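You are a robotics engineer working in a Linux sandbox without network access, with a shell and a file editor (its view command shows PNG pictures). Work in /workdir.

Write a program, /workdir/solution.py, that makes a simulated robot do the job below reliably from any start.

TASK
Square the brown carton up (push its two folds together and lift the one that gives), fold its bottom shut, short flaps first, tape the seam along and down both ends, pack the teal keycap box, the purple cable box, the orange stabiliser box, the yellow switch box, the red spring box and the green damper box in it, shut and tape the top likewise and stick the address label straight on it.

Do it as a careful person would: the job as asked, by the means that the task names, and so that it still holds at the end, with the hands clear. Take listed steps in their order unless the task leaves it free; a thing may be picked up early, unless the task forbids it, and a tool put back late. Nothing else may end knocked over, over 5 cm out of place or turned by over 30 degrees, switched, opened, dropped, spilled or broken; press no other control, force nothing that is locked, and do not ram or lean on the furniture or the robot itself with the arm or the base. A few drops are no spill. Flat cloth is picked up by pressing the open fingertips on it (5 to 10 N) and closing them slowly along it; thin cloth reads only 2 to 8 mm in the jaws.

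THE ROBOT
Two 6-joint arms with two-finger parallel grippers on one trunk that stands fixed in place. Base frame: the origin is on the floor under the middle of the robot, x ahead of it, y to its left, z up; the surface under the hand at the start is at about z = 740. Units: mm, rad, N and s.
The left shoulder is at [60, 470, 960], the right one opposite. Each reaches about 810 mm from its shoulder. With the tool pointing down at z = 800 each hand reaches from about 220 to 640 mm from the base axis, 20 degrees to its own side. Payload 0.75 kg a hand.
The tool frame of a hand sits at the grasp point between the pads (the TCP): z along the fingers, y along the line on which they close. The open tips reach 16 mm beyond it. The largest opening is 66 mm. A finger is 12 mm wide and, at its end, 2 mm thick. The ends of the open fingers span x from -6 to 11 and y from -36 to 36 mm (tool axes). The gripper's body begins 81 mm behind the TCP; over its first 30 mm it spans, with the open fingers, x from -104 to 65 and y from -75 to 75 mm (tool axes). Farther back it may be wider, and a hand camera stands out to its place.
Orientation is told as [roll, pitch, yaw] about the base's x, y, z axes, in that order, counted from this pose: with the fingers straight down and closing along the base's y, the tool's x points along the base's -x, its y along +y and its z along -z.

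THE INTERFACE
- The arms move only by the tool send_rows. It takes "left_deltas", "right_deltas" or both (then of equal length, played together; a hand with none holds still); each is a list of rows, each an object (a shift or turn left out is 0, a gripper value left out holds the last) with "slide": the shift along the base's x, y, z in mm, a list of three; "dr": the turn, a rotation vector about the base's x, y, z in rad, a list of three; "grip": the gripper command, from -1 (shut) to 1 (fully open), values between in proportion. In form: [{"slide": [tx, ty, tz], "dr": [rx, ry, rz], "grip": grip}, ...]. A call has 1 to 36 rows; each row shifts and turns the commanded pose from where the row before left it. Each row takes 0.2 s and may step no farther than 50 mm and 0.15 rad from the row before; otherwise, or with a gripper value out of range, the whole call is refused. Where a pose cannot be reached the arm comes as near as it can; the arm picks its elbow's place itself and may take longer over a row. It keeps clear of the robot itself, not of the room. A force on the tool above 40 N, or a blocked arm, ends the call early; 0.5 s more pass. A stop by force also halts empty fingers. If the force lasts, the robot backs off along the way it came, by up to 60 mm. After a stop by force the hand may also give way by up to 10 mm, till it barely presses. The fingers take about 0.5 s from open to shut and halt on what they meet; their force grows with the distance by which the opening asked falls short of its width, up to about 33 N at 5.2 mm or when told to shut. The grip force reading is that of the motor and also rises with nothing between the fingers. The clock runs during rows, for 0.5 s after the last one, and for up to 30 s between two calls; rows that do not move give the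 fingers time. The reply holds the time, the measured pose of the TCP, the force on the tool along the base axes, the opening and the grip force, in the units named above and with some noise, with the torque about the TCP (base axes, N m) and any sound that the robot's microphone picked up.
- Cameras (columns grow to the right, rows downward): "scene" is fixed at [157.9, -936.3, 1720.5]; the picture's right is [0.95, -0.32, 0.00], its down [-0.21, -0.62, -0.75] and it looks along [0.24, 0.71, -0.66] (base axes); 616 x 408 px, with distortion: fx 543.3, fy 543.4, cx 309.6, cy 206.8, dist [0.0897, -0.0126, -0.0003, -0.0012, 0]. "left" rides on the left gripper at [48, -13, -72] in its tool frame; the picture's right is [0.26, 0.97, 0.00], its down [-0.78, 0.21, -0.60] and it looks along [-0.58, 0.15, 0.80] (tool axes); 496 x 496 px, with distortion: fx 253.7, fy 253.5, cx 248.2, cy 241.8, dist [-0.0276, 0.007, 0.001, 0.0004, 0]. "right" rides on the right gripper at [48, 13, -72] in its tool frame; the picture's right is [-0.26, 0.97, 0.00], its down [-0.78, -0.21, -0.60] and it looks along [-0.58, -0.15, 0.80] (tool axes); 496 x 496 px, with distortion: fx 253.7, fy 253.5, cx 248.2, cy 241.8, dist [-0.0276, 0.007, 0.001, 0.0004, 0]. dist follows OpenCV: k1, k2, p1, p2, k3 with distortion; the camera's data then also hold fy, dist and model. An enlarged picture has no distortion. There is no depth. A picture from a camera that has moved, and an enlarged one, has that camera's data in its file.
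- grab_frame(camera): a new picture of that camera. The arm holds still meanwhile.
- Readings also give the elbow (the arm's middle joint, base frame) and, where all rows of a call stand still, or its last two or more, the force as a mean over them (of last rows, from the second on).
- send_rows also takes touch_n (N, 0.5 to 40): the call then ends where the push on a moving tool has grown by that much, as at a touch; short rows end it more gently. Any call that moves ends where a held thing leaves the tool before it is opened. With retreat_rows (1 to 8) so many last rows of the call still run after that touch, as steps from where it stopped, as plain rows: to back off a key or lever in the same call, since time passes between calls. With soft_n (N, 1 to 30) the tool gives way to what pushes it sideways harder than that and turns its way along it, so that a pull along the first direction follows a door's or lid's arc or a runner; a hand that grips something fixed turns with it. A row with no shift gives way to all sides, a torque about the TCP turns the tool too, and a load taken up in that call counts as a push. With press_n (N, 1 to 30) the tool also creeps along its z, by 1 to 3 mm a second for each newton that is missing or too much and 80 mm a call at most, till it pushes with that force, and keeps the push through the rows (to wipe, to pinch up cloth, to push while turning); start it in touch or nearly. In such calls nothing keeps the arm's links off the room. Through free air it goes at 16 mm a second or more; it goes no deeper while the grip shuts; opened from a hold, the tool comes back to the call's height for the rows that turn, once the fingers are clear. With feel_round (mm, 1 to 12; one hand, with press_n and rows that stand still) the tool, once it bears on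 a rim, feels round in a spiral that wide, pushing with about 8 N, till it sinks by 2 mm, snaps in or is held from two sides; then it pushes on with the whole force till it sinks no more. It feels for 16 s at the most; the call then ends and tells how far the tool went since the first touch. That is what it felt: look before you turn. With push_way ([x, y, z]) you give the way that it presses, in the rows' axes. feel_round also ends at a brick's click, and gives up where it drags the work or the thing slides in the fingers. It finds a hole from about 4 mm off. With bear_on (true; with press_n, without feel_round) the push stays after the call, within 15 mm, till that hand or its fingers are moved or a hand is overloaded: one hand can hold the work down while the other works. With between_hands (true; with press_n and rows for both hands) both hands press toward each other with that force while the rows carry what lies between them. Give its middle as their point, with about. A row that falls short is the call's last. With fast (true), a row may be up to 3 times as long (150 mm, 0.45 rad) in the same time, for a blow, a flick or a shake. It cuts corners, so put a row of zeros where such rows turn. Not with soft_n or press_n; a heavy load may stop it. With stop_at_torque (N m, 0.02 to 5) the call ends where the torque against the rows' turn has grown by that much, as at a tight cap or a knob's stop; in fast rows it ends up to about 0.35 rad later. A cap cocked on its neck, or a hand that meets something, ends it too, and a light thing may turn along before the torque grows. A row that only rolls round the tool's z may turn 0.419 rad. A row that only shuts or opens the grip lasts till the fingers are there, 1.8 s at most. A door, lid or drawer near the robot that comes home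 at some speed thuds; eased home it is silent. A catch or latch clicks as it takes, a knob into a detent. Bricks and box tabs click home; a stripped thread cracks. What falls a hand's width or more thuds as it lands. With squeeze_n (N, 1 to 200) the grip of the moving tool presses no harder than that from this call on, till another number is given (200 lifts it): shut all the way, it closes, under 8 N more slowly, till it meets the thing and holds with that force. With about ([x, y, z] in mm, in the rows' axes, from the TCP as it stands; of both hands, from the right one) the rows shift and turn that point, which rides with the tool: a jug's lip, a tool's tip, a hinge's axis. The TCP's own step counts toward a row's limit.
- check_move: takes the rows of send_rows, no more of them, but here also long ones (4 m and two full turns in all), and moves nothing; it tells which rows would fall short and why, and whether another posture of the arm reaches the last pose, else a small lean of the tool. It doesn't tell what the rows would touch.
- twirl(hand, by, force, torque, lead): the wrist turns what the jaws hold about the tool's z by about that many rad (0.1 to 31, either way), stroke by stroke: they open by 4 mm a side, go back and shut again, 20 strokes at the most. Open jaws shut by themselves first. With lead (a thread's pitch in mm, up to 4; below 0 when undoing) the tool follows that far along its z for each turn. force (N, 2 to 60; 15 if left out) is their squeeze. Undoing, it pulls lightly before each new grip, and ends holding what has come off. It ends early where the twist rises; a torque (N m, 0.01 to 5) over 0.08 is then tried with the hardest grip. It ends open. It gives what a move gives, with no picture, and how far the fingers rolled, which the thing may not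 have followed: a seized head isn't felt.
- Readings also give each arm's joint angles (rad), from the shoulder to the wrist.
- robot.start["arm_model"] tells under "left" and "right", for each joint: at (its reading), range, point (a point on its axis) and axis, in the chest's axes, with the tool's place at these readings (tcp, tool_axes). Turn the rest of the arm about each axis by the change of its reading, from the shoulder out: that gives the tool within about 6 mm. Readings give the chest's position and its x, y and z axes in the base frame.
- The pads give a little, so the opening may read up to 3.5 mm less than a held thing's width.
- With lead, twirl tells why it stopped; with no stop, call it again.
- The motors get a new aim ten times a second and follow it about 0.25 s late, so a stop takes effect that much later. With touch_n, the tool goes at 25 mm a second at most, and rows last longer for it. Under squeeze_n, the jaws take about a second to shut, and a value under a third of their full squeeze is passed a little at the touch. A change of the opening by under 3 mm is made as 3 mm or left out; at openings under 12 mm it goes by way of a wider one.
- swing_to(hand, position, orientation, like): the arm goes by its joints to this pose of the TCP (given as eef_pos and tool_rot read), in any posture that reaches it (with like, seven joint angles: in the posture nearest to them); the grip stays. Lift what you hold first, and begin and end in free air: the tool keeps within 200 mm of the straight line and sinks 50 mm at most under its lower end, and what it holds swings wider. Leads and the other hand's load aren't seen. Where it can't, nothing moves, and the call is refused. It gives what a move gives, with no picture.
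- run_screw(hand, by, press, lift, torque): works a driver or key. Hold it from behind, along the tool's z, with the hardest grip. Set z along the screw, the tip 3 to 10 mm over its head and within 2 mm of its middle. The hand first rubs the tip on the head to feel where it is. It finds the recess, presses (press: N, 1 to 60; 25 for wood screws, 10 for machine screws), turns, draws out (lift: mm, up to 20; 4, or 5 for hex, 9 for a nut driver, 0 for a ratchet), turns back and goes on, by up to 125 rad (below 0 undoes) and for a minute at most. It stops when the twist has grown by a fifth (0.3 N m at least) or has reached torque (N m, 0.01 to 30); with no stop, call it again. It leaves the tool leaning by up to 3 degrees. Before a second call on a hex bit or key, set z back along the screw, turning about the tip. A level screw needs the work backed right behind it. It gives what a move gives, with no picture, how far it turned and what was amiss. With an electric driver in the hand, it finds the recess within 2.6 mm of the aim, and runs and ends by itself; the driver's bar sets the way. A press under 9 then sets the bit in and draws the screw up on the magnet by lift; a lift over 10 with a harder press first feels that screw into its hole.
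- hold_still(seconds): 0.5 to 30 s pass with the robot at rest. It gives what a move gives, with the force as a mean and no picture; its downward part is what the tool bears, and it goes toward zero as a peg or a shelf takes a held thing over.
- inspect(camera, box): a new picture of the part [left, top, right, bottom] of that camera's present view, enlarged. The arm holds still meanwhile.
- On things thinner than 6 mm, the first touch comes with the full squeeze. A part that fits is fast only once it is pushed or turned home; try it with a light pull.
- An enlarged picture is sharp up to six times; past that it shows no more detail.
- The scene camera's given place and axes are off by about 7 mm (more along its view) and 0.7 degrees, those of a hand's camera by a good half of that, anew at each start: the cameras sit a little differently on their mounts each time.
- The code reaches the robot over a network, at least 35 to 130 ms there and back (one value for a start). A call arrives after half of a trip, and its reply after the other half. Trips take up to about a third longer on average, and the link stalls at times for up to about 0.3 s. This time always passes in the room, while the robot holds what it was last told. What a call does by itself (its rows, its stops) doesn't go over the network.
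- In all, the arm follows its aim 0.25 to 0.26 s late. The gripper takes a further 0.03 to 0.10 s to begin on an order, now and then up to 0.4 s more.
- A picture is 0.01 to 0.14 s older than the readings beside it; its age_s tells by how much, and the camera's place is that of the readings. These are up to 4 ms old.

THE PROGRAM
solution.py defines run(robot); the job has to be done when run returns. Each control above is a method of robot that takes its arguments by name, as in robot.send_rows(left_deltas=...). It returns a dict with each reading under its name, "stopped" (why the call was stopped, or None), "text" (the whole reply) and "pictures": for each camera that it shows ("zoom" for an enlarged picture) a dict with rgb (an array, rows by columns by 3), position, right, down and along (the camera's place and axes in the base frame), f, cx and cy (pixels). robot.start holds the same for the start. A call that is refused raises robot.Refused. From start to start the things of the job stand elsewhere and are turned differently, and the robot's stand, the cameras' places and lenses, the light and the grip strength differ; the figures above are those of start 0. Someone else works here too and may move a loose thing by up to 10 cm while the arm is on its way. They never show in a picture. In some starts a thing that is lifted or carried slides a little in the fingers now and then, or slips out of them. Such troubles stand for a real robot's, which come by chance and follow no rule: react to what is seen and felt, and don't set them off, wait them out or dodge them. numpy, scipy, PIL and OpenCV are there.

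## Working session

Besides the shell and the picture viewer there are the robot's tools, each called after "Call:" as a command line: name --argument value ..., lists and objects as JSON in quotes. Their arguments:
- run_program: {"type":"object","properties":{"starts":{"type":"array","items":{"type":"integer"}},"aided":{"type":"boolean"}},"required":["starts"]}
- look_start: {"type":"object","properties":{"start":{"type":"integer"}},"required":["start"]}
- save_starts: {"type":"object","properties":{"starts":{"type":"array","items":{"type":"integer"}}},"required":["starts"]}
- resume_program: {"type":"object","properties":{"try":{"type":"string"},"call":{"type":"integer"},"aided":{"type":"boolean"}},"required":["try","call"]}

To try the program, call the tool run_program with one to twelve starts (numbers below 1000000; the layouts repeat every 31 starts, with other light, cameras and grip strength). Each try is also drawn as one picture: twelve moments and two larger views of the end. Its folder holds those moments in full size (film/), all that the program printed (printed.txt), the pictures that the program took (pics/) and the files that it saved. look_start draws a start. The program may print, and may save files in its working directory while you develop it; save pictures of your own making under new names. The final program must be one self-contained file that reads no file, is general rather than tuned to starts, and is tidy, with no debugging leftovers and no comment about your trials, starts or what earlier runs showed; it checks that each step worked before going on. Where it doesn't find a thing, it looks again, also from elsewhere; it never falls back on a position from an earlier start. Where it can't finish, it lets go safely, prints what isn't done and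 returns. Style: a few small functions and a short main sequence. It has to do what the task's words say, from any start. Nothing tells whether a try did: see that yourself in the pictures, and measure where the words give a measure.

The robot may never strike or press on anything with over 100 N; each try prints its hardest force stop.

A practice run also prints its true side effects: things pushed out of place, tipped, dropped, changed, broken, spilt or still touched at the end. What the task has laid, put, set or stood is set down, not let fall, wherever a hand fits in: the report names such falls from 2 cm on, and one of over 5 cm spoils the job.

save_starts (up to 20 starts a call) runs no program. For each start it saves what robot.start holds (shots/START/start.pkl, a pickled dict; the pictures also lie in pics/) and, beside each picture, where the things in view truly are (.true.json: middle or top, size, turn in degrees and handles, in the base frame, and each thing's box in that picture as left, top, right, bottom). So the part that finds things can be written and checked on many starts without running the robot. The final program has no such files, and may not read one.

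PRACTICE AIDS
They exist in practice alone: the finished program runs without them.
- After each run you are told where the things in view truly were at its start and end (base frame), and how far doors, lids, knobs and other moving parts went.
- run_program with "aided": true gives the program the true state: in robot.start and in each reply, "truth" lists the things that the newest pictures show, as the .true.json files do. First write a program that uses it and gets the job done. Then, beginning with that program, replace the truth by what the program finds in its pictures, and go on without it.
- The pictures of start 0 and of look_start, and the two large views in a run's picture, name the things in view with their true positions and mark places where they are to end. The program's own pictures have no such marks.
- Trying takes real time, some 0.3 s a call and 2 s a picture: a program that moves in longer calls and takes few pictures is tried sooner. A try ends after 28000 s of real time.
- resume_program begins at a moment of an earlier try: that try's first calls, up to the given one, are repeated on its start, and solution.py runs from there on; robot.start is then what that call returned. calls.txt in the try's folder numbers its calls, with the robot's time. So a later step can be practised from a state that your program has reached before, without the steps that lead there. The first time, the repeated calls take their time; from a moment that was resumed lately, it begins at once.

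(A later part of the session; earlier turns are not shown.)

```bash
cd /workdir; sed -n 1,280p src/e_job.py
```

```text
from d_ways import *


# ---------------------------------------------------------------- the job

LOOKOUTS = np.radians([[33, 12, 75, 21, 104, 90], [31, 6, 81, 48, 75, 61], [51, -2, 89, 3, 67, 118], [68, 1, 113, -19, 61, 71],
                       [22, 3, 76, -7, 96, -40], [-9, -21, 104, 0, 98, -29], [-23, -36, 137, 70, 75, 21]])
SEARCH = [(480, 330), (480, -330), (450, 60), (450, -60), (330, 420), (620, 380), (400, -480)]
REST = np.radians([10, -30, 105, 0, 75, 0])
PACKING = level(368, 38, TABLE + 50, -15)          # where the open carton is within reach for packing and for taping


def require(condition, complaint):
    if not condition:
        raise Failed(complaint)


class Watcher(Rig):
    """The robot and what it knows of the things before it. A thing that is not among the obstacles is held or lost."""

    def __init__(self, robot):
        super().__init__(robot)
        self.at, self.homes, self.table, self.carton, self.outcomes = {}, {}, None, None, []

    def view(self, arm):
        return View(self.robot.grab_frame(camera=arm.side)["pictures"][arm.side], arm)

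    def look(self, arm, point, distance=390):
        poses = [T for T in looks(arm, point, distance) if any(abs(q[4]) > 0.5 and self.clearance(arm, q) > 30 for q in arm.postures(T))]
        require(poses, f"the {arm.side} hand finds no place to look from")
        self.travel(arm, *[[T] for T in poses], grip=None if arm.holds else 1)
        return self.view(arm)

    def rest(self, arm):
        self.travel(arm, [arm.true(REST)])

    def note(self, name, pose):
        self.at[name], self.obstacles[name] = pose, placed(pose, bulk(name))
        return pose

    def survey(self):
        """Look the table over from many sides, which also shows how the arms err, and find every thing."""
        views = []
        for q in LOOKOUTS:
            self.play({arm: arm.sweep(q) for arm in self.arms}, free=True)
            views += [self.view(arm) for arm in self.arms]
        require(calibrate(self.arms, views) > 200, "the pictures share too little to tell where the hands are")
        for arm in self.arms:
            arm.white = np.median([view.white / view.white[1] for view in views if view.arm is arm], axis=0)
        for view in views:
            view.balance()
        self.table = table_top(views)
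        too_high = np.median([self.search(name, views)[2, 3] - THINGS[name][2] - TABLE for name in BOXES])
        for arm in self.arms:
            arm.base = shifted(arm.base, -too_high * UP)
        for view in views:
            view.place()
        for name in THINGS:
            self.search(name, views)
        flat, _ = self.at.pop("flat carton"), self.obstacles.pop("flat carton")
        cartons = [Carton(None).moved(flat @ level(0, 0, 0, yaw) @ frame(p=(-80, 0, 75))) for yaw in (0, 180)]
        self.adopt(max((carton.match(views) for carton in cartons), key=lambda found: found[0])[1])

    def search(self, name, views=()):
        """Find a thing anywhere on the table, looking from more and more places."""
        views, anywhere = list(views), np.maximum.accumulate(self.table) & (PLAN[..., 0] < 770)
        places = ([self.at[name][:2, 3]] if name in self.at else []) + SEARCH
        while True:
            pose = locate(name, views, anywhere, TABLE, self.at.get(name)) if views else None
            if pose is not None:
                return self.note(name, pose)
            require(places, f"found no {name} thing")
            x, y = places.pop(0)
            views.append(self.look(self.arms[int(y < 0)], vec(x, y, TABLE), 380))

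    def recheck(self, arm, name):
        """Look at a thing from where the hand is, and make sure that it has not been moved."""
        before, _ = self.at[name], self.obstacles.pop(name)
        pose = locate(name, [self.view(arm)], around(before[:3, 3], 130), before[2, 3] - THINGS[name][2], before)
        require(pose is not None, f"the {name} thing is gone")
        self.note(name, pose)
        require(np.linalg.norm(pose[:3, 3] - before[:3, 3]) < 18 and pose[:3, 0] @ before[:3, 0] > 0.98, f"the {name} thing has been moved")

    def adopt(self, carton):
        self.carton, self.outcomes, self.obstacles["carton"] = carton, [], [carton.bulk()]

    def see_carton(self, *arms):
        """Look at the carton, and tell from the pictures whether it is as before or one of the outcomes of the last move."""
        options = self.outcomes + [self.carton]
        self.obstacles["carton"] = [options[0].bulk()]
        for distance, enough in ((390, 0.62), (470, 0.58), (330, 0.5)):
            views = [self.look(arm, options[0].bulk()[0][:3, 3], distance) for arm in arms or self.arms]
            found = [carton.match(views) for carton in options]
            if max(share for share, _ in found) < enough:
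                found += [carton.moved(seek(carton.blocks(), "card", views, 120, 35) @ carton.pose()).match(views) for carton in options]
            share, carton = max(found, key=lambda option: option[0])
            if share > enough:
                self.adopt(carton)
                return carton
        raise Failed("the carton is not as it should be")

    def hold(self, arm, name, hold):
        arm.carry(name, hold, corners(bulk(name)), *LOADS[name])

    def seat(self, arm):
        """Measure how the held thing sits in the hand."""
        view, name = self.view(arm), arm.holds
        tool = view.pose @ inverse(arm.eye @ arm.mount)
        x, _, length = fit(lambda x: placed(tool @ nudge(x) @ inverse(arm.hold), THINGS[name][1]), "cool" if name == "gun" else name,
                           [view], np.zeros(6), [0.02, 0.1, 0.02, 8, 2, 8], (30, 20, 10, 5, 3))
        if length > 35:
            self.hold(arm, name, arm.hold @ inverse(nudge(x)))

    def perform(self, ways, step=12, free=False):
        """Bring the shut hands to their ways and move them along these together."""
        for arm, way in ways.items():
            self.travel(arm, way, grip=-1)
        self.together(ways, step, free)

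    def wait(self, seconds):
        self.robot.hold_still(seconds=seconds)


class Mover(Watcher):
    """Takes things and puts them down."""

    def approach(self, arm, name, holds, far, near, grip=1):
        """Bring the open hand to a thing in the best of these grasps, looking on the way, and give that grasp."""
        ways = [[clear_of(name, T, far), T, shifted(T, (far + 15) * UP)] for T in self.at[name] @ np.array(holds)]
        hold = holds[self.travel(arm, *ways, grip=grip)]
        for _ in range(2):
            self.recheck(arm, name)
            self.settle(arm, clear_of(name, self.at[name] @ hold, near))
        self.go(arm, self.at[name] @ hold, step=10)
        return hold

    def take(self, arm, name, holds, seated=None):
        """Pick a box or the tape gun up. seated: the grasp that results, if the thing rights itself in the fingers."""
        far, near, squeeze, least, most = (100, 50, 200, 17, 27) if name == "gun" else (60, 36, 20, 30, 50)
        hold = self.approach(arm, name, holds, far, near)
        del self.obstacles[name]
        require(least < self.grip(arm, -1, squeeze) < most, f"the fingers missed the {name} thing")
        self.hold(arm, name, hold if seated is None else seated)
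        self.homes.setdefault(name, self.at[name])
        self.go(arm, shifted(self.at[name] @ hold, (far + 15) * UP), step=12, free=True)
        require(arm.gap > least, f"the {name} thing slipped")

    def put(self, arm, *ways):
        """Carry the held thing along the best of these ways of its own and set it down at the end."""
        name, way = arm.holds, ways[self.travel(arm, *[[pose @ arm.hold for pose in way] for way in ways])]
        require(arm.gap > 17, f"the {name} thing slipped")
        self.seat(arm)
        if name == "gun":          # if its head has sunk in the fingers, the table lifts it again
            self.hold(arm, name, frame(GUN_GRASP[:3, :3], arm.hold[:3, 3]))
        tools = [pose @ arm.hold for pose in way]
        self.go(arm, *tools[1:-1], free=True)
        self.go(arm, (tools[-1], -(2 + 0.7 * arm.weight) * UP), step=7)
        arm.carry()
        self.grip(arm, 0.6)
        self.note(name, way[-1])
        del self.homes[name]
        self.go(arm, clear_of(name, tools[-1], 55), *tools[-3::-1], free=True)

    def put_back(self, arm):
        self.put(arm, *(lowering(self.homes["gun"])[:1] if arm.holds == "gun" else lowering(self.at[arm.holds])))

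    def let_go(self):
        """Draw the hands clear of whatever they touch, and put back what they hold."""
        for arm in self.arms:
            if arm.holds not in LOADS or arm.gap < 17:
                if arm.holds or 0.8 < arm.gap < 40:
                    self.grip(arm, arm.gap / 33 - 0.4)
                arm.carry()
                arm.anchor()
                if self.clearance(arm, arm.q) < 25:
                    T = shifted(backed(arm.true(), 45), 5 * UP)
                    self.go(arm, T, shifted(T, 70 * UP), free=True)
        for arm in self.arms:
            if arm.holds:
                self.put_back(arm)

    def can_hold(self, arm, name, T, more=()):
        """Whether the open hand can be at T, with nothing but the named thing near it."""
        return (max(arm.stretch(T), arm.stretch(backed(T, 60))) < 590 and bool(arm.postures(T))
                and distance(self.things(name) + list(more), apply(T, HULL)).min() > 2)

    def grasps(self, arm, name, box, leans=LEANS, off=0, more=()):
        """The leans in which the arm can take a box, the most upright first, each with the tool's poses on the box."""
        for lean in leans:
            holds = [H for H in box_grasps(*lean, off) if self.can_hold(arm, name, box @ H, more)]
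            if holds:
                yield lean, holds

    def carry(self, arm, name, spots):
        """Move a box to the first of the spots that its hand can reach."""
        options = list(self.grasps(arm, name, self.at[name]))
        for spot in spots:
            for (pitch, _), holds in options:
                seated = box_grasps(pitch, 0)[0]
                ways = [way for way in lowering(spot) if self.can_hold(arm, name, way[-1] @ seated) and arm.stretch(way[0] @ seated) < 610]
                if ways:
                    self.take(arm, name, holds, seated)
                    return self.put(arm, *ways)
        raise Failed(f"there is no room within reach for the {name} box")

    def free_spots(self, name, room, standing, leans):
        """Places on the table, outside the room that the work needs, from which the left hand can take a box."""
        half, found = THINGS[name][1][0][1], []
        gaps = distance(self.things(name) + room, cells(TABLE + 10).reshape(-1, 3)).reshape(self.table.shape)
        for yaw in (90, 0, 45, 135):
            needed = footprint([(HERE, half), (HERE, vec(12, 36, 1))], yaw) < 8
            fits = cv2.erode(((gaps > 0) & self.table).astype(np.uint8), needed.astype(np.uint8), borderValue=0)[::2, ::2]
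            found += [(x - 2 * y + 15 * (yaw != 90), level(x, y, TABLE + half[2], yaw)) for x, y in PLAN[::2, ::2][fits > 0] if x > 285 and y > 0]
        for _, spot in sorted(found, key=lambda option: option[0]):
            if any(self.grasps(self.left, name, spot, leans, SLOTS[name][4], standing)):
                yield spot


class Job(Mover):
    """The steps of the task. Each can be begun again after a mishap."""

    def recover(self):
        """Get the hands clear and find out anew where things are."""
        self.let_go()
        if self.carton is not None:
            self.see_carton()
            for name in set(self.at) - set(self.obstacles):
                self.search(name)

    def plan_work(self):
        """Choose where the carton is to lie and stand, clear of the tape gun."""
        edge = apply(self.at["gun"], ROLL[:3, 3])[1] + 54
        fold = max(edge + 50, -250)
        self.flat, self.slide = level(400, fold + 195, TABLE + 8, -90), max(65, fold + 215)
        self.standing = level(385, max(15, edge + 138), TABLE + 129, -90)
        self.taping = level(385 - 0.6 * max(0, edge + 147), max(-20, edge + 127), TABLE + 129, -22)

    def middle(self):
        """The middle of the flat carton."""
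        return level(*self.carton.place) @ frame(p=(80, 0, -75))

    def clear_room(self):
        """Set aside the boxes that lie where the carton and the hands need room, or where the left hand cannot get at them."""
        left, standing = self.left, [block(PACKING, (-125, -155, -50), (125, 155, 130))]
        room = [(blend(self.middle(), self.flat, t), vec(205, 136, 50)) for t in np.linspace(0, 1, 6)] + standing
        room += [block(self.flat, (-345, -48, -50), (0, 48, 50)), block(self.flat, (self.slide - 330, -110, -50), (0, 110, 50)),
                 block(PACKING, (-40, 0, -50), (40, 245, 50))]
        for name in sorted(BOXES, key=lambda name: -self.at[name][1, 3]):
            if not any(self.grasps(left, name, self.at[name])):
                spot = apply(self.middle(), np.clip(apply(inverse(self.middle()), [380, 30, 0]), [-140, -70, 22], [140, 70, 22]))
                self.carry(self.right, name, [level(*spot, yaw) for yaw in (45, 20, 70, 0, 90, 135)])
                self.rest(self.right)
            if distance(room, corners(self.obstacles[name])).min() < 0 or not any(self.grasps(left, name, self.at[name], more=standing)):
                self.carry(left, name, chain(*[self.free_spots(name, room, standing, leans) for leans in (LEANS[:1], LEANS[:25])]))

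    def lay_ready(self):
        """Slide the flat carton to where it is to be squared up."""
        for _ in range(9):
            if self.carton.stands_at(self.flat @ frame(p=(-80, 0, 0)), 14, 5):
                return
            start = self.middle()
            turning = np.clip(heading(start[:3, :3].T @ self.flat[:3, 0]), -40, 40)
            end = level(*self.flat[:2, 3], start[2, 3], self.carton.place[3] + turning)
            self.outcomes = [self.carton.moved(end @ frame(p=(-80, 0, 75)))]
            self.perform({arm: dragging(arm, start, end) for arm in self.arms}, 15, free=True)
            self.see_carton()
        raise Failed("the flat carton does not slide into place")

    def feel_table(self, arm, T):
        """Set the shut fingertips on the table at T, and tell by how much it lies higher than thought."""
        self.go(arm, shifted(T, 12 * UP), (T, -9 * UP), step=7)
        return apply(arm.true(), TIP + [[x, y, 0] for x in (-8.5, 8.5) for y in (-2, 2)])[:, 2].min() - TABLE

    def break_open(self):
        """Push the folds of the flat carton together and lift the one that gives."""
        left, right, F = self.left, self.right, level(*self.carton.place[:2], TABLE, self.carton.place[3]) @ frame(p=(-10, 0, 0))
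        steps = [(2, 0, 55), (2, 8, 55), (12, 10, 55), (13, 22, 55), (20, 18, 55), (32, 10, 55), (50, 5, 50), (70, 4, 46), (85, 4, 43)]
        self.outcomes = [self.carton.moved(shifted(F, 83 * UP), skew=skew) for skew in (32, 60)]
        self.travel(left, [at_fold(F, 55, lift=45), at_fold(F, 55), at_fold(F, 43)], grip=-1)
        self.travel(right, [lifting(F, 2, 24, lift=45), lifting(F, 2, 24), lifting(F, 85)], grip=-1)
```

```bash
cd /workdir; sed -n 281,546p src/e_job.py
```

```text
        felt = shifted(F, self.feel_table(right, lifting(F, 2, 24)[0]) * UP)
        self.together({left: [at_fold(F, 55, lift=3), *[at_fold(F, dip, 0, push) for _, push, dip in steps]],
                       right: [lifting(felt, 2, 24), *[lifting(felt, skew, 0, push) for skew, push, _ in steps]]}, 7)
        self.wait(3)
        self.go(right, *[lifting(felt, skew, 0, 2) for skew in (75, 60)], lifting(felt, 45, 15), lifting(felt, 32, 30), free=True)
        self.go(left, at_fold(F, 50, -15, lift=5), at_fold(F, 55, -30, lift=60), free=True)

    def bend_over(self):
        """Raise the half open carton and bend it on so far that it springs back to square."""
        left, right, skew = self.left, self.right, min(self.carton.skew, 80)
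        F = level(*self.carton.place[:2], TABLE, self.carton.place[3])
        slide = max(0, self.slide - 80 + apply(inverse(F), self.flat[:3, 3])[0])
        steps = [(max(a, skew), part * slide) for a, part in ((0, 0), (45, 0), (62, 0), (70, 0), (82, 0.3), (92, 1))]
        ways = {left: [at_fold(F, 55, -14, lift=45), at_fold(F, 55, -14, lift=4), *[at_fold(F, 60 - a / 5.5, x, 4, 4 + (a > 65)) for a, x in steps]],
                right: [cradling(F, skew, 65, 25, lift=50), cradling(F, skew, 65, 25),
                        *[cradling(F, a, np.interp(a, [70, 92], [65, 60]), x, 4) for a, x in steps]]}
        beyond = [cradling(F, skew, 58, slide, 2, down=down) for skew, down in ((97, 12), (110, 11), (125, 9), (135, 7))]
        self.outcomes = [self.carton.moved(F @ frame(p=(x, 0, 83)), skew=skew) for x, skew in ((slide + 15, 90), (slide, 55), (slide / 2, 50))]
        self.travel(left, ways[left], grip=-1)
        self.travel(right, ways[right] + beyond, grip=0.515)
        right.carry(point=TIP + [0, 25, 0])
        self.together(ways, 10)
        self.go(right, beyond[0], step=6)
        self.go(left, at_fold(F, 45, slide - 35, lift=30), at_fold(F, 60, slide - 200, lift=120), step=25, free=True)
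        self.go(right, *beyond[1:], step=8)
        self.wait(5)
        self.go(right, *[cradling(F, skew, 58, slide, down=1) for skew in (125, 110, 95)], cradling(F, 85, 55, slide + 20, lift=45), free=True)
        right.carry()

    def square_up(self):
        if self.carton.skew < 15:
            self.lay_ready()
            self.break_open()
            require(self.see_carton().skew > 15, "the fold did not lift")
        if abs(self.carton.skew - 90) > 8:
            self.bend_over()
            require(abs(self.see_carton().skew - 90) <= 8, "the carton does not stay square")

    def stand(self, arm, goal):
        """Take the carton by a long flap and carry it, just clear of the table, till it stands bottom up at goal."""
        carton, way = self.carton, []
        for t in np.linspace(0, 1, 9):
            tilt, T = carton.tilt * (1 - t), blend(level(*carton.place), goal, t)
            T[2, 3] = TABLE + 12 + 129 * np.cos(np.radians(tilt)) + 83 * np.sin(np.radians(tilt))
            way.append(pinching(arm, T @ frame(about([1, 0, 0], tilt))))
        T, self.outcomes = pinching(arm, carton.pose()), [carton.moved(goal, tilt=0)]
        self.travel(arm, [shifted(backed(T, 50), 12 * UP), T] + way, grip=0.4)
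        self.settle(arm, shifted(backed(T, 42), 9 * UP))
        self.go(arm, backed(T, 22), T, step=12)
        require(0.8 < self.grip(arm, -1) < 7, "the fingers missed the flap")
        self.go(arm, *way)
        self.go(arm, pinching(arm, goal), step=6)
        self.grip(arm, 0.2)
        self.settle(arm, backed(arm.true(), 70))
        require(self.see_carton().stands_at(goal, 25, 12) and self.carton.tilt == 0, "the carton does not stand at its place")

    def stand_up(self):
        if self.carton.tilt:
            self.stand(self.right, self.standing)

    def expect_folds(self, sides, angle):
        self.outcomes = [self.carton.folded(some, angle) for some in (sides, sides[:1], sides[1:])]

    def fold(self, ways, sides, angle):
        """Bend two flaps at once, hold them till the creases have set, and see that they spring back to about this angle."""
        self.expect_folds(sides, angle)
        self.perform({arm: way for arm, (way, _) in ways.items()})
        self.wait(5)
        self.together({arm: back for arm, (_, back) in ways.items()}, free=True)
        require(np.abs(self.see_carton().flaps[sides] - angle).max() < 22, "a flap is not folded")

    def fold_short_flaps(self):
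        self.fold({arm: tucking(arm, self.carton.pose(), 90 * arm.sign) for arm in self.arms}, SHORT, 92)

    def fold_long_flaps(self):
        if self.carton.flaps[LEFT] < 20 and not self.carton.stands_at(self.taping, 15, 8):
            self.rest(self.right)
            self.stand(self.left, self.taping)
        self.fold({arm: closing(arm, self.carton) for arm in self.arms}, LONG, 50)

    def roll(self, B, *places, push=(0, 0), step=7):
        """Take the roller through these places, pushing along the seam and upward with these forces."""
        self.sounds = ""
        self.go(self.right, *[(rolling(B, *place) @ self.right.hold, B[:3, [0, 2]] @ push) for place in places], step=step)

    def start_tape(self, B):
        """Stick the end of the tape on the far wall and draw it up to the edge."""
        for force in (9, 11, 13):
            self.roll(B, (160, 40, 15), (150, 5, 5), (138, 0, 5), step=12)
            self.roll(B, (128, 0, 5), (128, 40, 12), push=(-force, 0), step=4)
            if "rip" in self.sounds:
                return self.roll(B, (118, 68, 20), (108, 70, 20), step=5)
        raise Failed("the tape does not take")

    def cut_tape(self, B):
        """Tip the gun till its blade meets the tape, which is kept taut."""
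        for x, z, lean in ((-128, 0, 46), (-130, 0, 39), (-132, 0, 32), (-135, 2, 25), (-138, 5, 18)):
            self.roll(B, (x, z, lean), push=(11, -1))
            if "snap" in self.sounds:
                return self.roll(B, (-165, z, lean), (-175, 90, lean), step=12)
        raise Failed("the tape was not cut")

    def tape(self):
        """Run the tape up the far end, along the seam and down the near end, and cut it."""
        left, right, place = self.left, self.right, PACKING if self.carton.under else self.taping
        if not self.carton.stands_at(place, 22, 9):
            self.move_carton(place)
        self.take(right, "gun", [GUN_GRASP])
        self.seat(right)
        B = self.see_carton(left).pose()
        way, aside = straddling(B)
        self.travel(left, way + aside, grip=1)
        self.settle(left, way[0][0])
        self.go(left, *way[1:], step=8)
        self.outcomes = [self.carton.folded(LONG, 90)]
        self.obstacles["carton"] = [self.outcomes[0].bulk()]
        self.travel(right, [rolling(B, *place) @ right.hold for place in
                            ((160, 95, 30), (160, 40, 15), (150, 5, 5), (115, 65, 15), (0, 65, 15), (-115, 65, 45), (-130, -10, 55), (-130, -10, 30))])
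        self.seat(right)
        self.start_tape(B)
        self.roll(B, (108, 63, 20), (-5, 63, 15), push=(0, -12))
        self.go(left, *aside, step=12)
        way, back = steadying(B)
        self.travel(left, way, grip=-1)
        self.go(left, *way[1:], step=10)
        self.roll(B, (-105, 63, 45), push=(0, -12))
        self.roll(B, (-130, 60, 52), push=(0, -6))
        self.roll(B, (-135, 36, 54))
        self.roll(B, (-128, 36, 54), (-128, 3, 53), push=(12, -1), step=5)
        self.cut_tape(B)
        self.go(left, *back, free=True)
        require(self.see_carton(left).flaps[LONG].min() > 80, "the tape does not hold the flaps down")
        self.rest(left)

    def return_gun(self):
        if "gun" in self.homes:
            if not self.right.holds:
                self.take(self.right, "gun", [GUN_GRASP])
            self.put_back(self.right)

    def move_carton(self, goal, over=False):
        """Carry the carton to goal between the open hands."""
        carton = self.carton
        ways = {arm: clamping(arm, carton.pose(), goal, over) for arm in self.arms}
        self.outcomes = [carton.moved(goal, skew=180 - carton.skew, flaps=np.zeros(4), under=90) if over else carton.moved(goal)]
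        for arm, (way, back) in ways.items():
            self.travel(arm, way + back, grip=0.7)
        self.together({arm: way for arm, (way, _) in ways.items()}, 18)
        self.together({arm: back for arm, (_, back) in ways.items()}, 8, free=True)
        self.see_carton()

    def turn_over(self):
        if not self.carton.under:
            self.move_carton(PACKING, over=True)
        require(self.carton.under, "the carton is not turned over")
        if not self.carton.stands_at(PACKING, 15, 7):
            self.move_carton(PACKING)

    def spread_flaps(self):
        self.fold({arm: spreading(arm, self.carton.pose()) for arm in self.arms}, LONG, -57)

    def pack(self, name):
        left, off, standing = self.left, SLOTS[name][4], self.obstacles["carton"]
        if not any(self.grasps(left, name, self.at[name], LEANS[:1], off)):
            self.carry(left, name, self.free_spots(name, standing, standing, LEANS[:1]))
        _, holds = next(self.grasps(left, name, self.at[name], LEANS[:1], off), (None, None))
        require(holds, f"the {name} box is out of reach")
        self.take(left, name, holds, box_grasps(0, 0, off)[0])
        self.put(left, *stowing(left, self.see_carton(self.right).pose(), name))

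    def shut_top(self):
        """Fold the short flaps, and hold the far one down till a long flap lies on it."""
        left, right, B = self.left, self.right, self.see_carton().pose()
        if self.carton.flaps[LEFT] > 20:
            return self.fold({arm: closing(arm, self.carton) for arm in self.arms}, LONG, 50)
        way, back = tucking(left, B, 90)
        self.perform({left: way[:1] + way, right: holding_down(B)})
        self.wait(5)
        self.go(left, *back, free=True)
        self.adopt(self.carton.folded(SHORT, 92))
        self.expect_folds(LONG, 50)
        way, back = closing(left, self.carton)
        self.perform({left: way})
        T = holding_down(B)[-1][0]
        self.go(right, T, backed(T, 110), free=True)
        other, away = closing(right, self.carton)
        self.perform({right: other})
        self.wait(5)
        self.together({left: back, right: away}, free=True)
        require(self.see_carton().flaps[LONG].min() > 25, "a long flap is not folded")

    def take_label(self):
        """Pinch the end of the label that stands out from the feeder, and peel it off."""
        right = self.right
        self.approach(right, "label", [PEELING], 60, 42, 0.6)
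        T, out = self.at["label"] @ PEELING, -self.at["label"][:3, 0]
        self.grip(right, -1)
        self.go(right, *[shifted(T, back * out + lift * UP) for back, lift in ((0, 15), (15, 45), (30, 120))], step=6, free=True)
        right.carry("label", LABEL_GRASP, [[50, y, -30] for y in (-38, 38)], 0, (-38, 0, 0), (-38, 0, 0))

    def stick_label(self):
        """Lay the label on the top, free end first, and press it down."""
        left, right, B = self.left, self.right, self.carton.pose()
        self.take_label()
        hover, press = laying(B, 42, 15), dabbing(B, 45, -38)
        self.travel(left, [backed(press[0][0], 130), *press], grip=1)
        self.travel(right, [laying(B, rise, lift) @ LABEL_GRASP for rise, lift in ((42, 40), (42, 15), (0, 0))])
        self.go(right, hover @ LABEL_GRASP, free=True)
        x, _, length = fit(lambda x: bent_label(hover @ level(*x[:4]), x[4]), "white", [self.view(left)], [0, 0, 0, 0, 12], [4, 4, 1.5, 6, 8])
        require(length > 20, "the label is not in the hand")
        hold = inverse(level(*x[:4])) @ LABEL_GRASP
        self.go(right, *[laying(B, rise) @ hold for rise in (42, 32, 21, 10, 0)], step=6)
        self.grip(left, -1)
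        self.go(left, *press[:3], step=8)
        self.grip(right, -0.65)
        right.carry()
        T = laying(B, 0) @ hold
        self.go(right, backed(T, 32), shifted(backed(T, 45), 70 * UP), step=8, free=True)
        self.rest(right)
        self.go(left, press[3])

    def smooth_label(self):
        """Press the label down all over, and see that it lies straight."""
        left, B = self.left, self.carton.pose()
        self.perform({left: [step for x in (22, -16, 60) for y in (-38, -14, -62) for step in dabbing(B, x, y)]}, 10)
        self.settle(left, backed(left.true(), 80))
        middle = apply(B, [22, -38, 52])
        label = locate("label", [self.look(left, middle, 300)], around(middle, 40), middle[2] - 75, level(*middle, self.carton.place[3]))
        require(label is not None and label[:3, 0] @ B[:3, 0] > 0.99, "the label does not lie straight on the carton")
        self.rest(left)


def attempt(job, step):
    """Do a step; after a mishap get clear, look again and begin it anew. Tells whether it is done."""
    for number in range(7):
        try:
            if number:
                job.recover()
            step()
            return True
        except (Failed, job.robot.Refused) as reason:
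            print("Mishap:", reason)
    return False


def plan_of(job):
    return [("look round", job.survey), ("choose the places", job.plan_work), ("make room", job.clear_room),
            ("square the carton up", job.square_up), ("stand it on its top", job.stand_up),
            ("fold the short flaps", job.fold_short_flaps), ("fold the long flaps", job.fold_long_flaps),
            ("tape the bottom", job.tape), ("put the tape gun back", job.return_gun),
            ("turn the carton over", job.turn_over), ("open it wide", job.spread_flaps),
            *[(f"pack the {name} box", lambda name=name: job.pack(name)) for name in BOXES],
            ("shut the top", job.shut_top), ("tape the top", job.tape), ("put the tape gun back", job.return_gun),
            ("stick the label on", job.stick_label), ("smooth it down", job.smooth_label)]


def run(robot):
    job = Job(robot)
    steps = plan_of(job)
    for number, (_, step) in enumerate(steps):
        if not attempt(job, step):
            with suppress(Failed, robot.Refused):
                job.let_go()
            print("Not done:", ", ".join(name for name, _ in steps[number:]))
            return
    print("The carton is packed, taped and labelled.")
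```

```bash
cd /workdir; cat harness.py; cat dev_solution.py; cat build.py; cat tmp/ld2.py; cat tmp/st.py; cat tools.py | head -40
```

```text
"""development only: logging, resuming, dry runs"""
import sys,pickle,glob,os,time,traceback
sys.path.insert(0,'/workdir/src'); sys.path.insert(0,'/workdir')
import a_core,b_see,c_things,d_ways,e_job
from e_job import *
del run
np.set_printoptions(precision=1,suppress=True,linewidth=220)
def _box(lo,hi,d=9):
    g=np.stack(np.meshgrid(*[np.linspace(a,b,max(2,int((b-a)/d)+1)) for a,b in zip(lo,hi)],indexing='ij'),-1).reshape(-1,3)
    return g[((g==lo)|(g==hi)).any(1)]
BODY=np.r_[_box((-28,-76,-110),(28,76,-81)),_box((-30,-35,-230),(30,35,-110)),_box((-104,-25,-150),(-30,25,-108)),_box((30,-25,-95),(65,25,-72))]
def fingers(gap=0):
    return np.array([[x*(6+.22*(16-z))+2.5,s*(gap/2+t*(2+.25*(16-z))),z] for z in np.linspace(16,-75,14) for x in (-1,0,1) for s in (-1,1) for t in (0,1)])
class Counted:
    def __init__(s,robot,n=0): s._r=robot; s.n=n; s.start=robot.start; s.Refused=robot.Refused; s.t=robot.start.get('time',0)
    def __getattr__(s,k):
        f=getattr(s._r,k)
        def g(**kw):
            s.n+=1; r=f(**kw); s.t=r.get('time',s.t); return r
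        return g
def tname(t):
    n=t['name']
    return 'gun' if 'gun' in n else 'label' if n=='address label' else n.split()[0] if n.endswith('box') else n
def cartontruth(truth,guess):
    """B pose, skew and flaps nearest to the guess"""
    import dv
    E=[t for t in truth if t['name'].startswith('brown carton') and 'inside' not in t['name']]
    if len(E)<3: return None
    K,th,e=dv.cartonpose(E); t=np.radians(th); K=K@frame(p=(0,80*np.cos(t),80-80*np.sin(t)))
    B=K@frame(np.array([[0,0,-1],[-1,0,0],[0,1,0.]]))
    B=max((B@frame(about(a,d)) for a,d in (([1,0,0],0),([1,0,0],180),([0,1,0],180),([0,0,1],180))),key=lambda T:np.trace(T[:3,:3].T@guess[:3,:3]))
    return B,th,' '.join(sorted(''.join(w[0] for w in t['name'].split()[2:4])+'%d'%t['now'] for t in E if t['name'].endswith('flap') and t['now']))
STATES={}
class Dev(Job):
    verbose=rolls=False; sounds=''; bias=np.zeros(3)
    def setup(s): s.truth={}; s.fresh={}; s.shots=[]
    def say(s,*a): print('%5.0f'%s.robot.t,*a,flush=True)
    def view(s,arm):
        r=s.robot.grab_frame(camera=arm.side); p=r['pictures'][arm.side]; v=View(p,arm); s.got(r)
        s.shots.append(dict(t=s.robot.t,side=arm.side,q=arm.q,pose=v.pose,white=arm.white,truth=r.get('truth'),carton=pickle.dumps(s.carton),at=dict(s.at),pic={**p,'rgb':cv2.imencode('.png',p['rgb'])[1]}))
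        return v
    def got(s,r):
        for t in r.get('truth') or []: s.truth[tname(t)]=s.fresh[tname(t)]=t
    def scene(s,point=None,r=170):
        if isinstance(s.robot._r,Fake): return
        if point is None: s.got(s.robot.grab_frame(camera='scene')); return
        p=s.cam; x=np.array([p['right'],p['down'],p['along']])@(np.array(point)-p['position']); u=x[:2]/x[2]*p['f']+[p['cx'],p['cy']]; k=r*p['f']/x[2]
        s.got(s.robot.inspect(camera='scene',box=[int(v) for v in (max(0,u[0]-1.5*k),max(0,u[1]-k),min(615,u[0]+1.5*k),min(407,u[1]+k))]))
    def peek(s,tag='',r=190):
        if isinstance(s.robot._r,Fake): return
        s.scene(s.carton.pose()[:3,3],r); c=cartontruth(s.fresh.values(),s.carton.pose())
        if c: s.say('  peek',tag,c[0][:3,3].round(),'yaw %.0f'%heading(c[0][:3,0]),'tilt %.0f'%np.degrees(np.arccos(c[0][2,2])),'skew %.0f'%c[1],c[2],*['%s %s %d'%(n[0],apply(inverse(c[0]),t['centre']).round().astype(int),(t['yaw']-heading(c[0][:3,0])+45)%90-45) for n,t in s.fresh.items() if n in BOXES and np.abs(apply(inverse(c[0]),t['centre'])[:2]).max()<115])
    def send(s,rows,**o):
        try: super().send(rows,**o)
        finally:
            s.fresh={}
            for l in s.reply['text'].split('\n'):
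                if l and not(s.rolls and l.startswith('heard')) and l not in('heard: snap rip','heard: rip') and not l.startswith(('left_','right_','time','chest','left joints','right joints','stops so')) and 'rip, rip' not in l: s.say('   >>',s.robot.n,l[:130])
    def play(s,paths,grips=None,free=False):
        want={a:a.true(p[-1][:6]) for a,p in paths.items()}; f=s.robot._r
        if isinstance(f,Fake): f.check(s,paths,grips)
        super().play(paths,grips,free)
        s.keep()
        if s.verbose:
            for a in paths: s.say('    ',a.side[0],apply(a.true(),TIP).round(),'err',(apply(a.true(),TIP)-apply(want[a],TIP)).round(),'F',a.force.round(),'gap',a.gap)
    def note(s,name,pose):
        t=s.fresh.get(name) or (s.truth.get(name) if s.carton is None else None)
        if t and 'centre' in t:
            e=pose[:3,3]-t['centre']; a=(heading(pose[:3,0])-t['yaw']+45)%90-45
            if s.carton is None: s.bias=e*[1,1,0] if name=='teal' else s.bias
            e=e-s.bias
            if s.verbose or np.abs(e).max()>5 or abs(a)>3: s.say('  note',name,pose[:3,3].round(),'err',e,'%.1f'%a)
        return super().note(name,pose)
    def see_carton(s,*arms):
        if isinstance(s.robot._r,Fake):
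            c=(s.outcomes+[s.carton])[0]; s.obstacles['carton']=[c.bulk()]
            for a in arms or s.arms: s.look(a,c.bulk()[0][:3,3])
            s.adopt(c); return c
        n=len(s.shots); old=Carton.match; shares=[]
        def m(c,*a,**kw): r=old(c,*a,**kw); shares.append(r[0]); return r
        Carton.match=m
        try: return super().see_carton(*arms)
        finally:
            Carton.match=old; c=s.carton; B=c.pose(); T={t['name']:t for x in s.shots[n:] for t in x['truth'] or []}; g=cartontruth(T.values(),B)
            s.say('  carton',c.place.round(),'skew %.0f'%c.skew,c.flaps.round(),np.round(shares,2).tolist(),*(['| err',B[:3,3]-g[0][:3,3],np.degrees(turn_of(B[:3,:3]@g[0][:3,:3].T)),'skew %.0f'%g[1],g[2]] if g else []))
    def seat(s,arm):
        hold=arm.hold; super().seat(arm); H=arm.hold; d=H[:3,3]-hold[:3,3]; a=np.degrees(turn_of(H[:3,:3]@hold[:3,:3].T))
        if s.verbose or H is hold or np.abs(d).max()>6 or np.abs(a).max()>6: s.say('  seat',arm.holds,d.round(),a.round())
    def roll(s,B,*places,**k):
        super().roll(B,*places,**k)
        if not s.rolls or isinstance(s.robot._r,Fake): return
        import dv
        R=s.right; G=R.true()@inverse(R.hold); p=places[-1]; s.scene(apply(B,[p[0],0,30]),70); t=s.fresh.get('gun'); x=''
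        if t: Gt=dv.gunpose(t,G[:3,:3]); x=apply(inverse(B),Gt[:3,3]).round(),round(-np.degrees(np.arcsin(B[:3,0]@Gt[:3,0])))
        s.say(s.robot.n,p,'read',apply(inverse(B)@G,ROLLER[:3,3]).round(),'true',*x,R.gap,s.sounds.replace('heard: ','')[:30]); s.keep()
    def feel_table(s,arm,T):
        z=super().feel_table(arm,T); s.say('  feel',arm.side,'%.1f'%z); return z
    def keep(s):
        if not isinstance(s.robot._r,Fake): STATES[s.robot.n]=pickle.dumps({k:v for k,v in s.__dict__.items() if k not in('robot','reply','shots')})
    def wait(s,seconds):
        super().wait(seconds)
        if s.verbose: s.peek('held')
    def save(s,tag):
        s.keep()
        s.say('==',tag,'done at call',s.robot.n)
class Fake:
    class Refused(Exception): pass
    def __init__(s,n):
        import tools
        s.start=tools.load(n); s.truth=tools.truth(n); s.t=0; s.gap={'left':66,'right':66}; s.n=n; s.worst={}
    def reply(s):
        r=dict(s.start); r['time']=s.t; r['text']=''; r['stopped']=None
        for a in s.job.arms:
            T=a.forward(a.goal); r[a.side+'_eef_pos']=T[:3,3]; r[a.side+'_tool_rot']=Rotation.from_matrix(T[:3,:3]@np.diag([-1,1,-1])).as_euler('xyz')
            r[a.side+'_joint angles']=np.insert(a.goal,2,0); r[a.side+'_finger_gap']=s.gap[a.side]
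        return r
    def send_rows(s,**k):
        caller=[f.name for f in traceback.extract_stack()]
        for h in s.gap:
            for row in k.get(h+'_deltas',[]):
                if 'grip' in row: s.gap[h]=33*(row['grip']+1) if row['grip']>-1 else (22 if 'tape' in caller else 44) if 'take' in caller else 2.4 if 'stand' in caller else 0
        s.t+=.5+.2*len(k.get('left_deltas') or k.get('right_deltas')); r=s.reply()
        if 'tape' in ' '.join(caller): r['text']='heard: snap rip'
        return r
    def grab_frame(s,**k): return s.reply()
    def hold_still(s,seconds): s.t+=seconds; return s.reply()
    def check(s,job,paths,grips):
        from scipy.spatial import cKDTree
        st=[f for f in traceback.extract_stack() if f.filename.endswith('e_job.py')]; where='>'.join(f'{f.name}:{f.lineno}' for f in st[-2:]); m=max(map(len,paths.values()))
        P={a:resample([np.r_[a.goal,a.push],*paths[a]],np.linspace(0,1,m//2+2))[:,:6] if a in paths else [a.goal]*(m//2+2) for a in job.arms}; w={}
        def low(k,v): w[k]=min(w.get(k,999),v)
        obs=job.things('carton'); cb=job.carton.blocks() if job.carton else None
        for i in range(m//2+2):
            pts={a:np.r_[apply(a.true(P[a][i]),np.r_[BODY,fingers(s.gap[a.side])]),a.outline(P[a][i])[len(HULL):]] for a in job.arms}
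            low('hands',cKDTree(pts[job.left]).query(pts[job.right])[0].min())
            for a in paths:
                q=P[a][i]; b=pts[a][:len(BODY)]; k=a.side[0]
                low(k+'stretch',605-a.stretch(a.true(q))); low(k+'limit',np.degrees(np.minimum(q-LIMITS[:,0],LIMITS[:,1]-q).min())+5); low(k+'table',b[:,2].min()-TABLE+10)
                g=np.min([np.maximum(pts[a][:,0]-x,pts[a][:,2]-z) for x,z in SHELF],axis=0); low(k+'shelf'+('' if g.argmin()<len(BODY)+168 else 'load' if g.argmin()<len(g)-24 else 'fore'),g.min()+5)
                if obs: low(k+'things',distance(obs,b).min()+5)
                if cb: low(k+'carton',distance(cb,b).min()+5)
        for a in paths: low(a.side[0]+'jump',25-np.degrees(np.abs(np.diff([a.goal]+[p[:6] for p in paths[a]],axis=0)).max()))
        bad={k:int(v) for k,v in w.items() if v<12}
        if bad: print('      !',where,bad)
def dry(n,steps):
    f=Fake(n); j=Dev(Counted(f)); j.setup(); f.job=j; T={tname(t):t for t in f.truth.values()}; c=T['brown carton']
    lab=np.array(T['label']['centre']); G=T.get('gun') or dict(centre=[495-50*(n in(3,6,18,23)),{18:-403}.get(n,-271+50*round((lab[1]+400)/50*.8)),769],yaw=10)
    F=level(*c['centre'],c['yaw'])@frame(p=(80,0,6)); edge=max(max(T[b]['centre'][1] for b in BOXES)+40,G['centre'][1]+780)
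    things={b:level(*T[b]['centre'],T[b]['yaw']) for b in BOXES}; things.update(gun=level(*G['centre'],G['yaw']),label=level(*lab,T['label']['yaw']+90)); things['flat carton']=F
    e_job.locate=lambda name,views,allowed,base=0,last=None: things[name] if last is None else last; e_job.calibrate=lambda *a:999; e_job.table_top=lambda v:(PLAN[...,0]>260)&(PLAN[...,0]<660)&(PLAN[...,1]<edge)
    Carton.match=lambda c,*a,**k:(.9-.1*abs((c.place[3]+270)%360-180)/180,c); e_job.fit=lambda shape,colour,views,x,*a:(np.array(x,float),.9,99)
    v=View(f.start['pictures']['left'],j.left); v.balance=lambda:0
    def view(a): w=__import__('copy').copy(v); w.arm=a; return w
    j.view=view; j.save=lambda tag:0
    play(j,steps)
def peer(j,arm,eye,target,box=(100,60,400,360)):
    d=target-eye; dip=np.degrees(np.arcsin(-unit(d)[2]))
    P=[frame(pointing(heading(d),dip,roll)@about([1,0,0],-8),eye)@inverse(arm.eye) for roll in (90,-90,0,180)]
    P=[[T] for T in P if any(j.clearance(arm,q)>25 for q in arm.postures(T))]
    if not P: return j.say('no place to peer from')
    j.travel(arm,*P,grip=1)
    if not isinstance(j.robot._r,Fake): j.robot.inspect(camera=arm.side,box=list(box)); j.say('peered at call',j.robot.n)
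def ends(j):
    B=j.carton.pose()
    peer(j,j.left,apply(B,[-235,110,190]),apply(B,[-118,0,20])); j.rest(j.left)
    peer(j,j.right,apply(B,[235,-90,190]),apply(B,[118,0,20])); j.rest(j.right)
def where(e): return ' < '.join(f'{f.name}:{f.lineno}' for f in traceback.extract_tb(e.__traceback__)[::-1] if f.filename.endswith('e_job.py'))
def logged(j,f):
    def g():
        try: return f()
        except (Failed,j.robot.Refused) as e: j.say('MISHAP at call',j.robot.n,where(e)); raise
    return g
def play(j,steps):
    """steps: numbers in the plan, or functions of the job"""
    try:
        plan=plan_of(j); recover=j.recover
        for st in steps:
            if callable(st): st(j); continue
            if st>=len(plan): break
            name,step=plan[st]
            class J: robot=j.robot; recover=staticmethod(logged(j,j.recover))
            if not attempt(J,logged(j,step)):
                j.say('GAVE UP',name)
                with suppress(Failed): j.let_go()
                return
            j.save('%d %s'%(st,name))
        j.say('END')
    except Exception as e:
        j.say('CRASH',repr(e),' < '.join(f'{f.name}:{f.lineno}' for f in traceback.extract_tb(e.__traceback__)[::-1][:6]))
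    finally:
        if j.shots: pickle.dump(j.shots,open('shots.pkl','wb'))
        if STATES and not isinstance(j.robot._r,Fake): pickle.dump(STATES,open('states.pkl','wb'))
def start(robot,steps,src=None,verbose=False):
    if src:
        n=src[1]; d=pickle.loads(pickle.load(open(f'/workdir/runs/{src[0]}/states.pkl','rb'))[n])
        j=Dev.__new__(Dev); j.__dict__.update(d); j.robot=Counted(robot,n); j.reply=robot.start; j.shots=[]
    else:
        j=Dev(Counted(robot)); j.setup(); j.cam={k:v for k,v in robot.start['pictures']['scene'].items() if k!='rgb'}
    j.verbose=verbose; play(j,steps)
STEPS=[*range(9),ends,*range(9,22),ends]
if __name__=='__main__':
    for n in (range(31) if sys.argv[1]=='all' else map(int,sys.argv[1].split(','))):
        print('--- start',n); dry(n,STEPS[:int(sys.argv[2])] if len(sys.argv)>2 else STEPS)
import sys; sys.path.insert(0,'/workdir')
from harness import *
def run(robot): start(robot, STEPS)
import re,glob,sys
out=[]
for f in sorted(glob.glob('/workdir/src/[a-z]_*.py')):
    out.append(re.sub(r'^from [a-z]_\w+ import \*\n+','',open(f).read()).strip('\n'))
open(sys.argv[1] if len(sys.argv)>1 else '/workdir/solution.py','w').write('\n\n\n'.join(out)+'\n')
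from st import *
def shots(run):
    j=state(run); out=[]
    for s in pickle.load(open(f'/workdir/runs/{run}/shots.pkl','rb')):
        a=j.left if s['side']=='left' else j.right; a.q=s['q']; v=View({**s['pic'],'rgb':cv2.imdecode(s['pic']['rgb'],1)},a); v.s=s; v.truth={tname(t):t for t in s['truth'] or []}; out.append(v)
    return j,out
def show(ims,cols=3,name='m'):
    while len(ims)%cols: ims.append(np.zeros_like(ims[0]))
    cv2.imwrite(f'/workdir/tmp/{name}.png',np.vstack([np.hstack(ims[i:i+cols]) for i in range(0,len(ims),cols)])[...,::-1])
from ld import *
def state(run,n=None):
    S=pickle.load(open(f'/workdir/runs/{run}/states.pkl','rb')); n=max(S) if n is None else max(k for k in S if k<=n); j=Dev.__new__(Dev); j.__dict__.update(pickle.loads(S[n])); j.n=n; return j
if __name__=='__main__':
  for n in sys.argv[2:]:
    j=state(sys.argv[1],int(n))
    for a in j.arms:
        _,p,T=a.chain(a.q); print(j.n,a.side[0],'q',np.degrees(a.q).round(),'elbow',p[2].round(),'wrist',p[3].round(),'tip',apply(a.true(),TIP).round(1),'z',T[:3,2].round(2).tolist(),'F',a.force,'gap',a.gap)
import pickle, json, numpy as np, cv2
from PIL import Image
def load(n): return pickle.load(open(f'/workdir/shots/{n}/start.pkl','rb'))
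def truth(n):
    d={}
    for c in ('scene','left','right'):
        for t in json.load(open(f'/workdir/shots/{n}/pics/000_{c}.true.json'))['things']:
            d.setdefault(t['name'],t)
    return d
def montage(ims,cols,path,scale=1.0):
    ims=[np.asarray(Image.open(i).convert('RGB')) if isinstance(i,str) else i for i in ims]
    h=max(i.shape[0] for i in ims); w=max(i.shape[1] for i in ims)
    rows=(len(ims)+cols-1)//cols
    M=np.zeros((rows*h,cols*w,3),np.uint8)
    for k,i in enumerate(ims): M[k//cols*h:k//cols*h+i.shape[0],k%cols*w:k%cols*w+i.shape[1]]=i
    if scale!=1: M=cv2.resize(M,None,fx=scale,fy=scale,interpolation=cv2.INTER_AREA if scale<1 else cv2.INTER_CUBIC)
    Image.fromarray(M).save(path)
```

```bash
cd /workdir; ls runs/092_start18 runs/092_start18/pics | head -80; tail -40 runs/092_start18/printed.txt | cut -c1-250
```

```text
runs/092_start18:
calls.txt
film
film.png
pics
printed.txt
shots.pkl
solution.py
states.pkl

runs/092_start18/pics:
000_left.json
000_left.png
000_right.json
000_right.png
000_scene.json
000_scene.png
002_left.json
002_left.png
003_right.json
003_right.png
006_left.json
006_left.png
007_right.json
007_right.png
009_left.json
009_left.png
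010_right.json
010_right.png
013_left.json
013_left.png
014_right.json
014_right.png
016_left.json
016_left.png
017_right.json
017_right.png
020_left.json
020_left.png
021_right.json
021_right.png
023_left.json
023_left.png
024_right.json
024_right.png
027_left.json
027_left.png
029_left.json
029_left.png
037_left.json
037_left.png
044_left.json
044_left.png
047_left.json
047_left.png
055_left.json
055_left.png
062_right.json
062_right.png
065_right.json
065_right.png
072_right.json
072_right.png
081_left.json
081_left.png
083_left.json
083_left.png
091_left.json
091_left.png
102_left.json
102_left.png
105_right.json
105_right.png
118_left.json
118_left.png
120_right.json
120_right.png
133_left.json
133_left.png
135_right.json
  144 == 2 make room done at call 78
  160   carton [403.  21. 826. -91.] skew 2 [-0. -0. -0.  0.] [0.86, 0.83] | err [0.   0.09 2.95] [-0.12 -0.15 -0.37] skew 2 fb0 ft0 lb0
  170   feel right -0.1
  198   carton [406.  31. 825. -90.] skew 20 [-0. -0.  0.  0.] [0.8, 0.46, 0.43] | err [0.72 0.32 1.08] [-0.24  0.04 -0.28] skew 20 fb0 lb0
  238   carton [411. -45. 825. -90.] skew 91 [-0. -0.  0.  0.] [0.86, 0.29, 0.2, 0.27] | err [ 0.52 -0.58  0.73] [-0.04  0.02 -0.12] skew 90 lb0
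  238 == 3 square the carton up done at call 109
  264   carton [386.  20. 869. -90.] skew 88 [ 0.  0. -1.  0.] [0.96, 0.23] | err [ 1.37 -1.02  0.21] [ 0.01 -0.01 -0.23] skew 88 fb0 lb0
  264 == 4 stand it on its top done at call 121
  300   carton [386.  22. 870. -90.] skew 88 [-1. 92. -1. 92.] [0.95, 0.86, 0.88, 0.76] | err [ 1.51 -0.87  0.74] [ 0.05 -0.01 -0.05] skew 88 fb0 lb88 rb89
  300 == 5 fold the short flaps done at call 130
  327   carton [383. -20. 870. -22.] skew 88 [ 1. 92. -1. 92.] [0.93, 0.0] | err [ 1.75 -1.05  0.83] [-0.01 -0.04 -0.33] skew 88 bb0 fb0 lb88 rb89
  360   carton [382. -22. 869. -22.] skew 88 [53. 92. 53. 92.] [0.91, 0.73, 0.75, 0.57] | err [ 1.53 -0.78  0.25] [ 0.1  -0.03 -0.18] skew 88 bb52 fb52 ft0 lb89 rb89
  360 == 6 fold the long flaps done at call 152
  381   carton [382. -22. 869. -22.] skew 88 [52. 92. 53. 92.] [0.9] | err [ 1.45 -0.97  0.27] [ 0.03  0.04 -0.05] skew 88 bb52 fb52 lb89
  443    >> 180 heard: snap
  452   carton [382. -22. 870. -22.] skew 88 [90. 92. 90. 92.] [0.84, 0.79] | err [ 1.46 -1.33  0.52] [-0.01  0.    0.29] skew 88 bb90 fb90 lb90 rb90
  457 == 7 tape the bottom done at call 185
  472    >> 187 heard: thud
  472    >> 187 stopped in row 29 (right hand): the held thing left the tool; the commanded pose is now the measured one
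  472 MISHAP at call 187 put:150 < put_back:165 < return_gun:419
Mishap: stopped in row 29 (right hand): the held thing left the tool
  480   carton [381. -22. 870. -22.] skew 88 [90. 92. 90. 92.] [0.74] | err [ 1.09 -1.47  0.72] [-0.01 -0.   -0.3 ] skew 88 bb90 fb90 lb90 rb90
  512 MISHAP at call 208 require:15 < search:72 < recover:228
Mishap: found no gun thing
  520   carton [381. -22. 870. -22.] skew 88 [90. 92. 90. 92.] [0.85] | err [ 1.21 -1.31  1.24] [-0.13 -0.03 -0.25] skew 88 bb90 bt1 fb90 lb90 rb90
  550 MISHAP at call 228 require:15 < search:72 < recover:228
Mishap: found no gun thing
  558   carton [381. -22. 870. -22.] skew 88 [90. 92. 90. 92.] [0.86] | err [ 1.39 -1.15  0.92] [-0.07 -0.07 -0.23] skew 88 bb90 fb90 lb90 rb90
  589 MISHAP at call 248 require:15 < search:72 < recover:228
Mishap: found no gun thing
  597   carton [381. -22. 870. -22.] skew 88 [90. 92. 90. 92.] [0.88] | err [ 1.31 -1.44  0.91] [-0.07 -0.07 -0.24] skew 88 bb90 fb90 lb90 rb90
  628 MISHAP at call 268 require:15 < search:72 < recover:228
Mishap: found no gun thing
  635   carton [381. -22. 870. -22.] skew 88 [90. 92. 90. 92.] [0.88] | err [ 1.16 -1.29  0.92] [-0.07 -0.07 -0.21] skew 88 bb90 fb90 lb90 rb90
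  665 MISHAP at call 288 require:15 < search:72 < recover:228
Mishap: found no gun thing
  673   carton [381. -22. 870. -22.] skew 88 [90. 92. 90. 92.] [0.89] | err [ 1.32 -1.2   0.86] [-0.07 -0.07 -0.24] skew 88 bb90 fb90 lb90 rb90
  704 MISHAP at call 308 require:15 < search:72 < recover:228
Mishap: found no gun thing
  704 GAVE UP put the tape gun back
```

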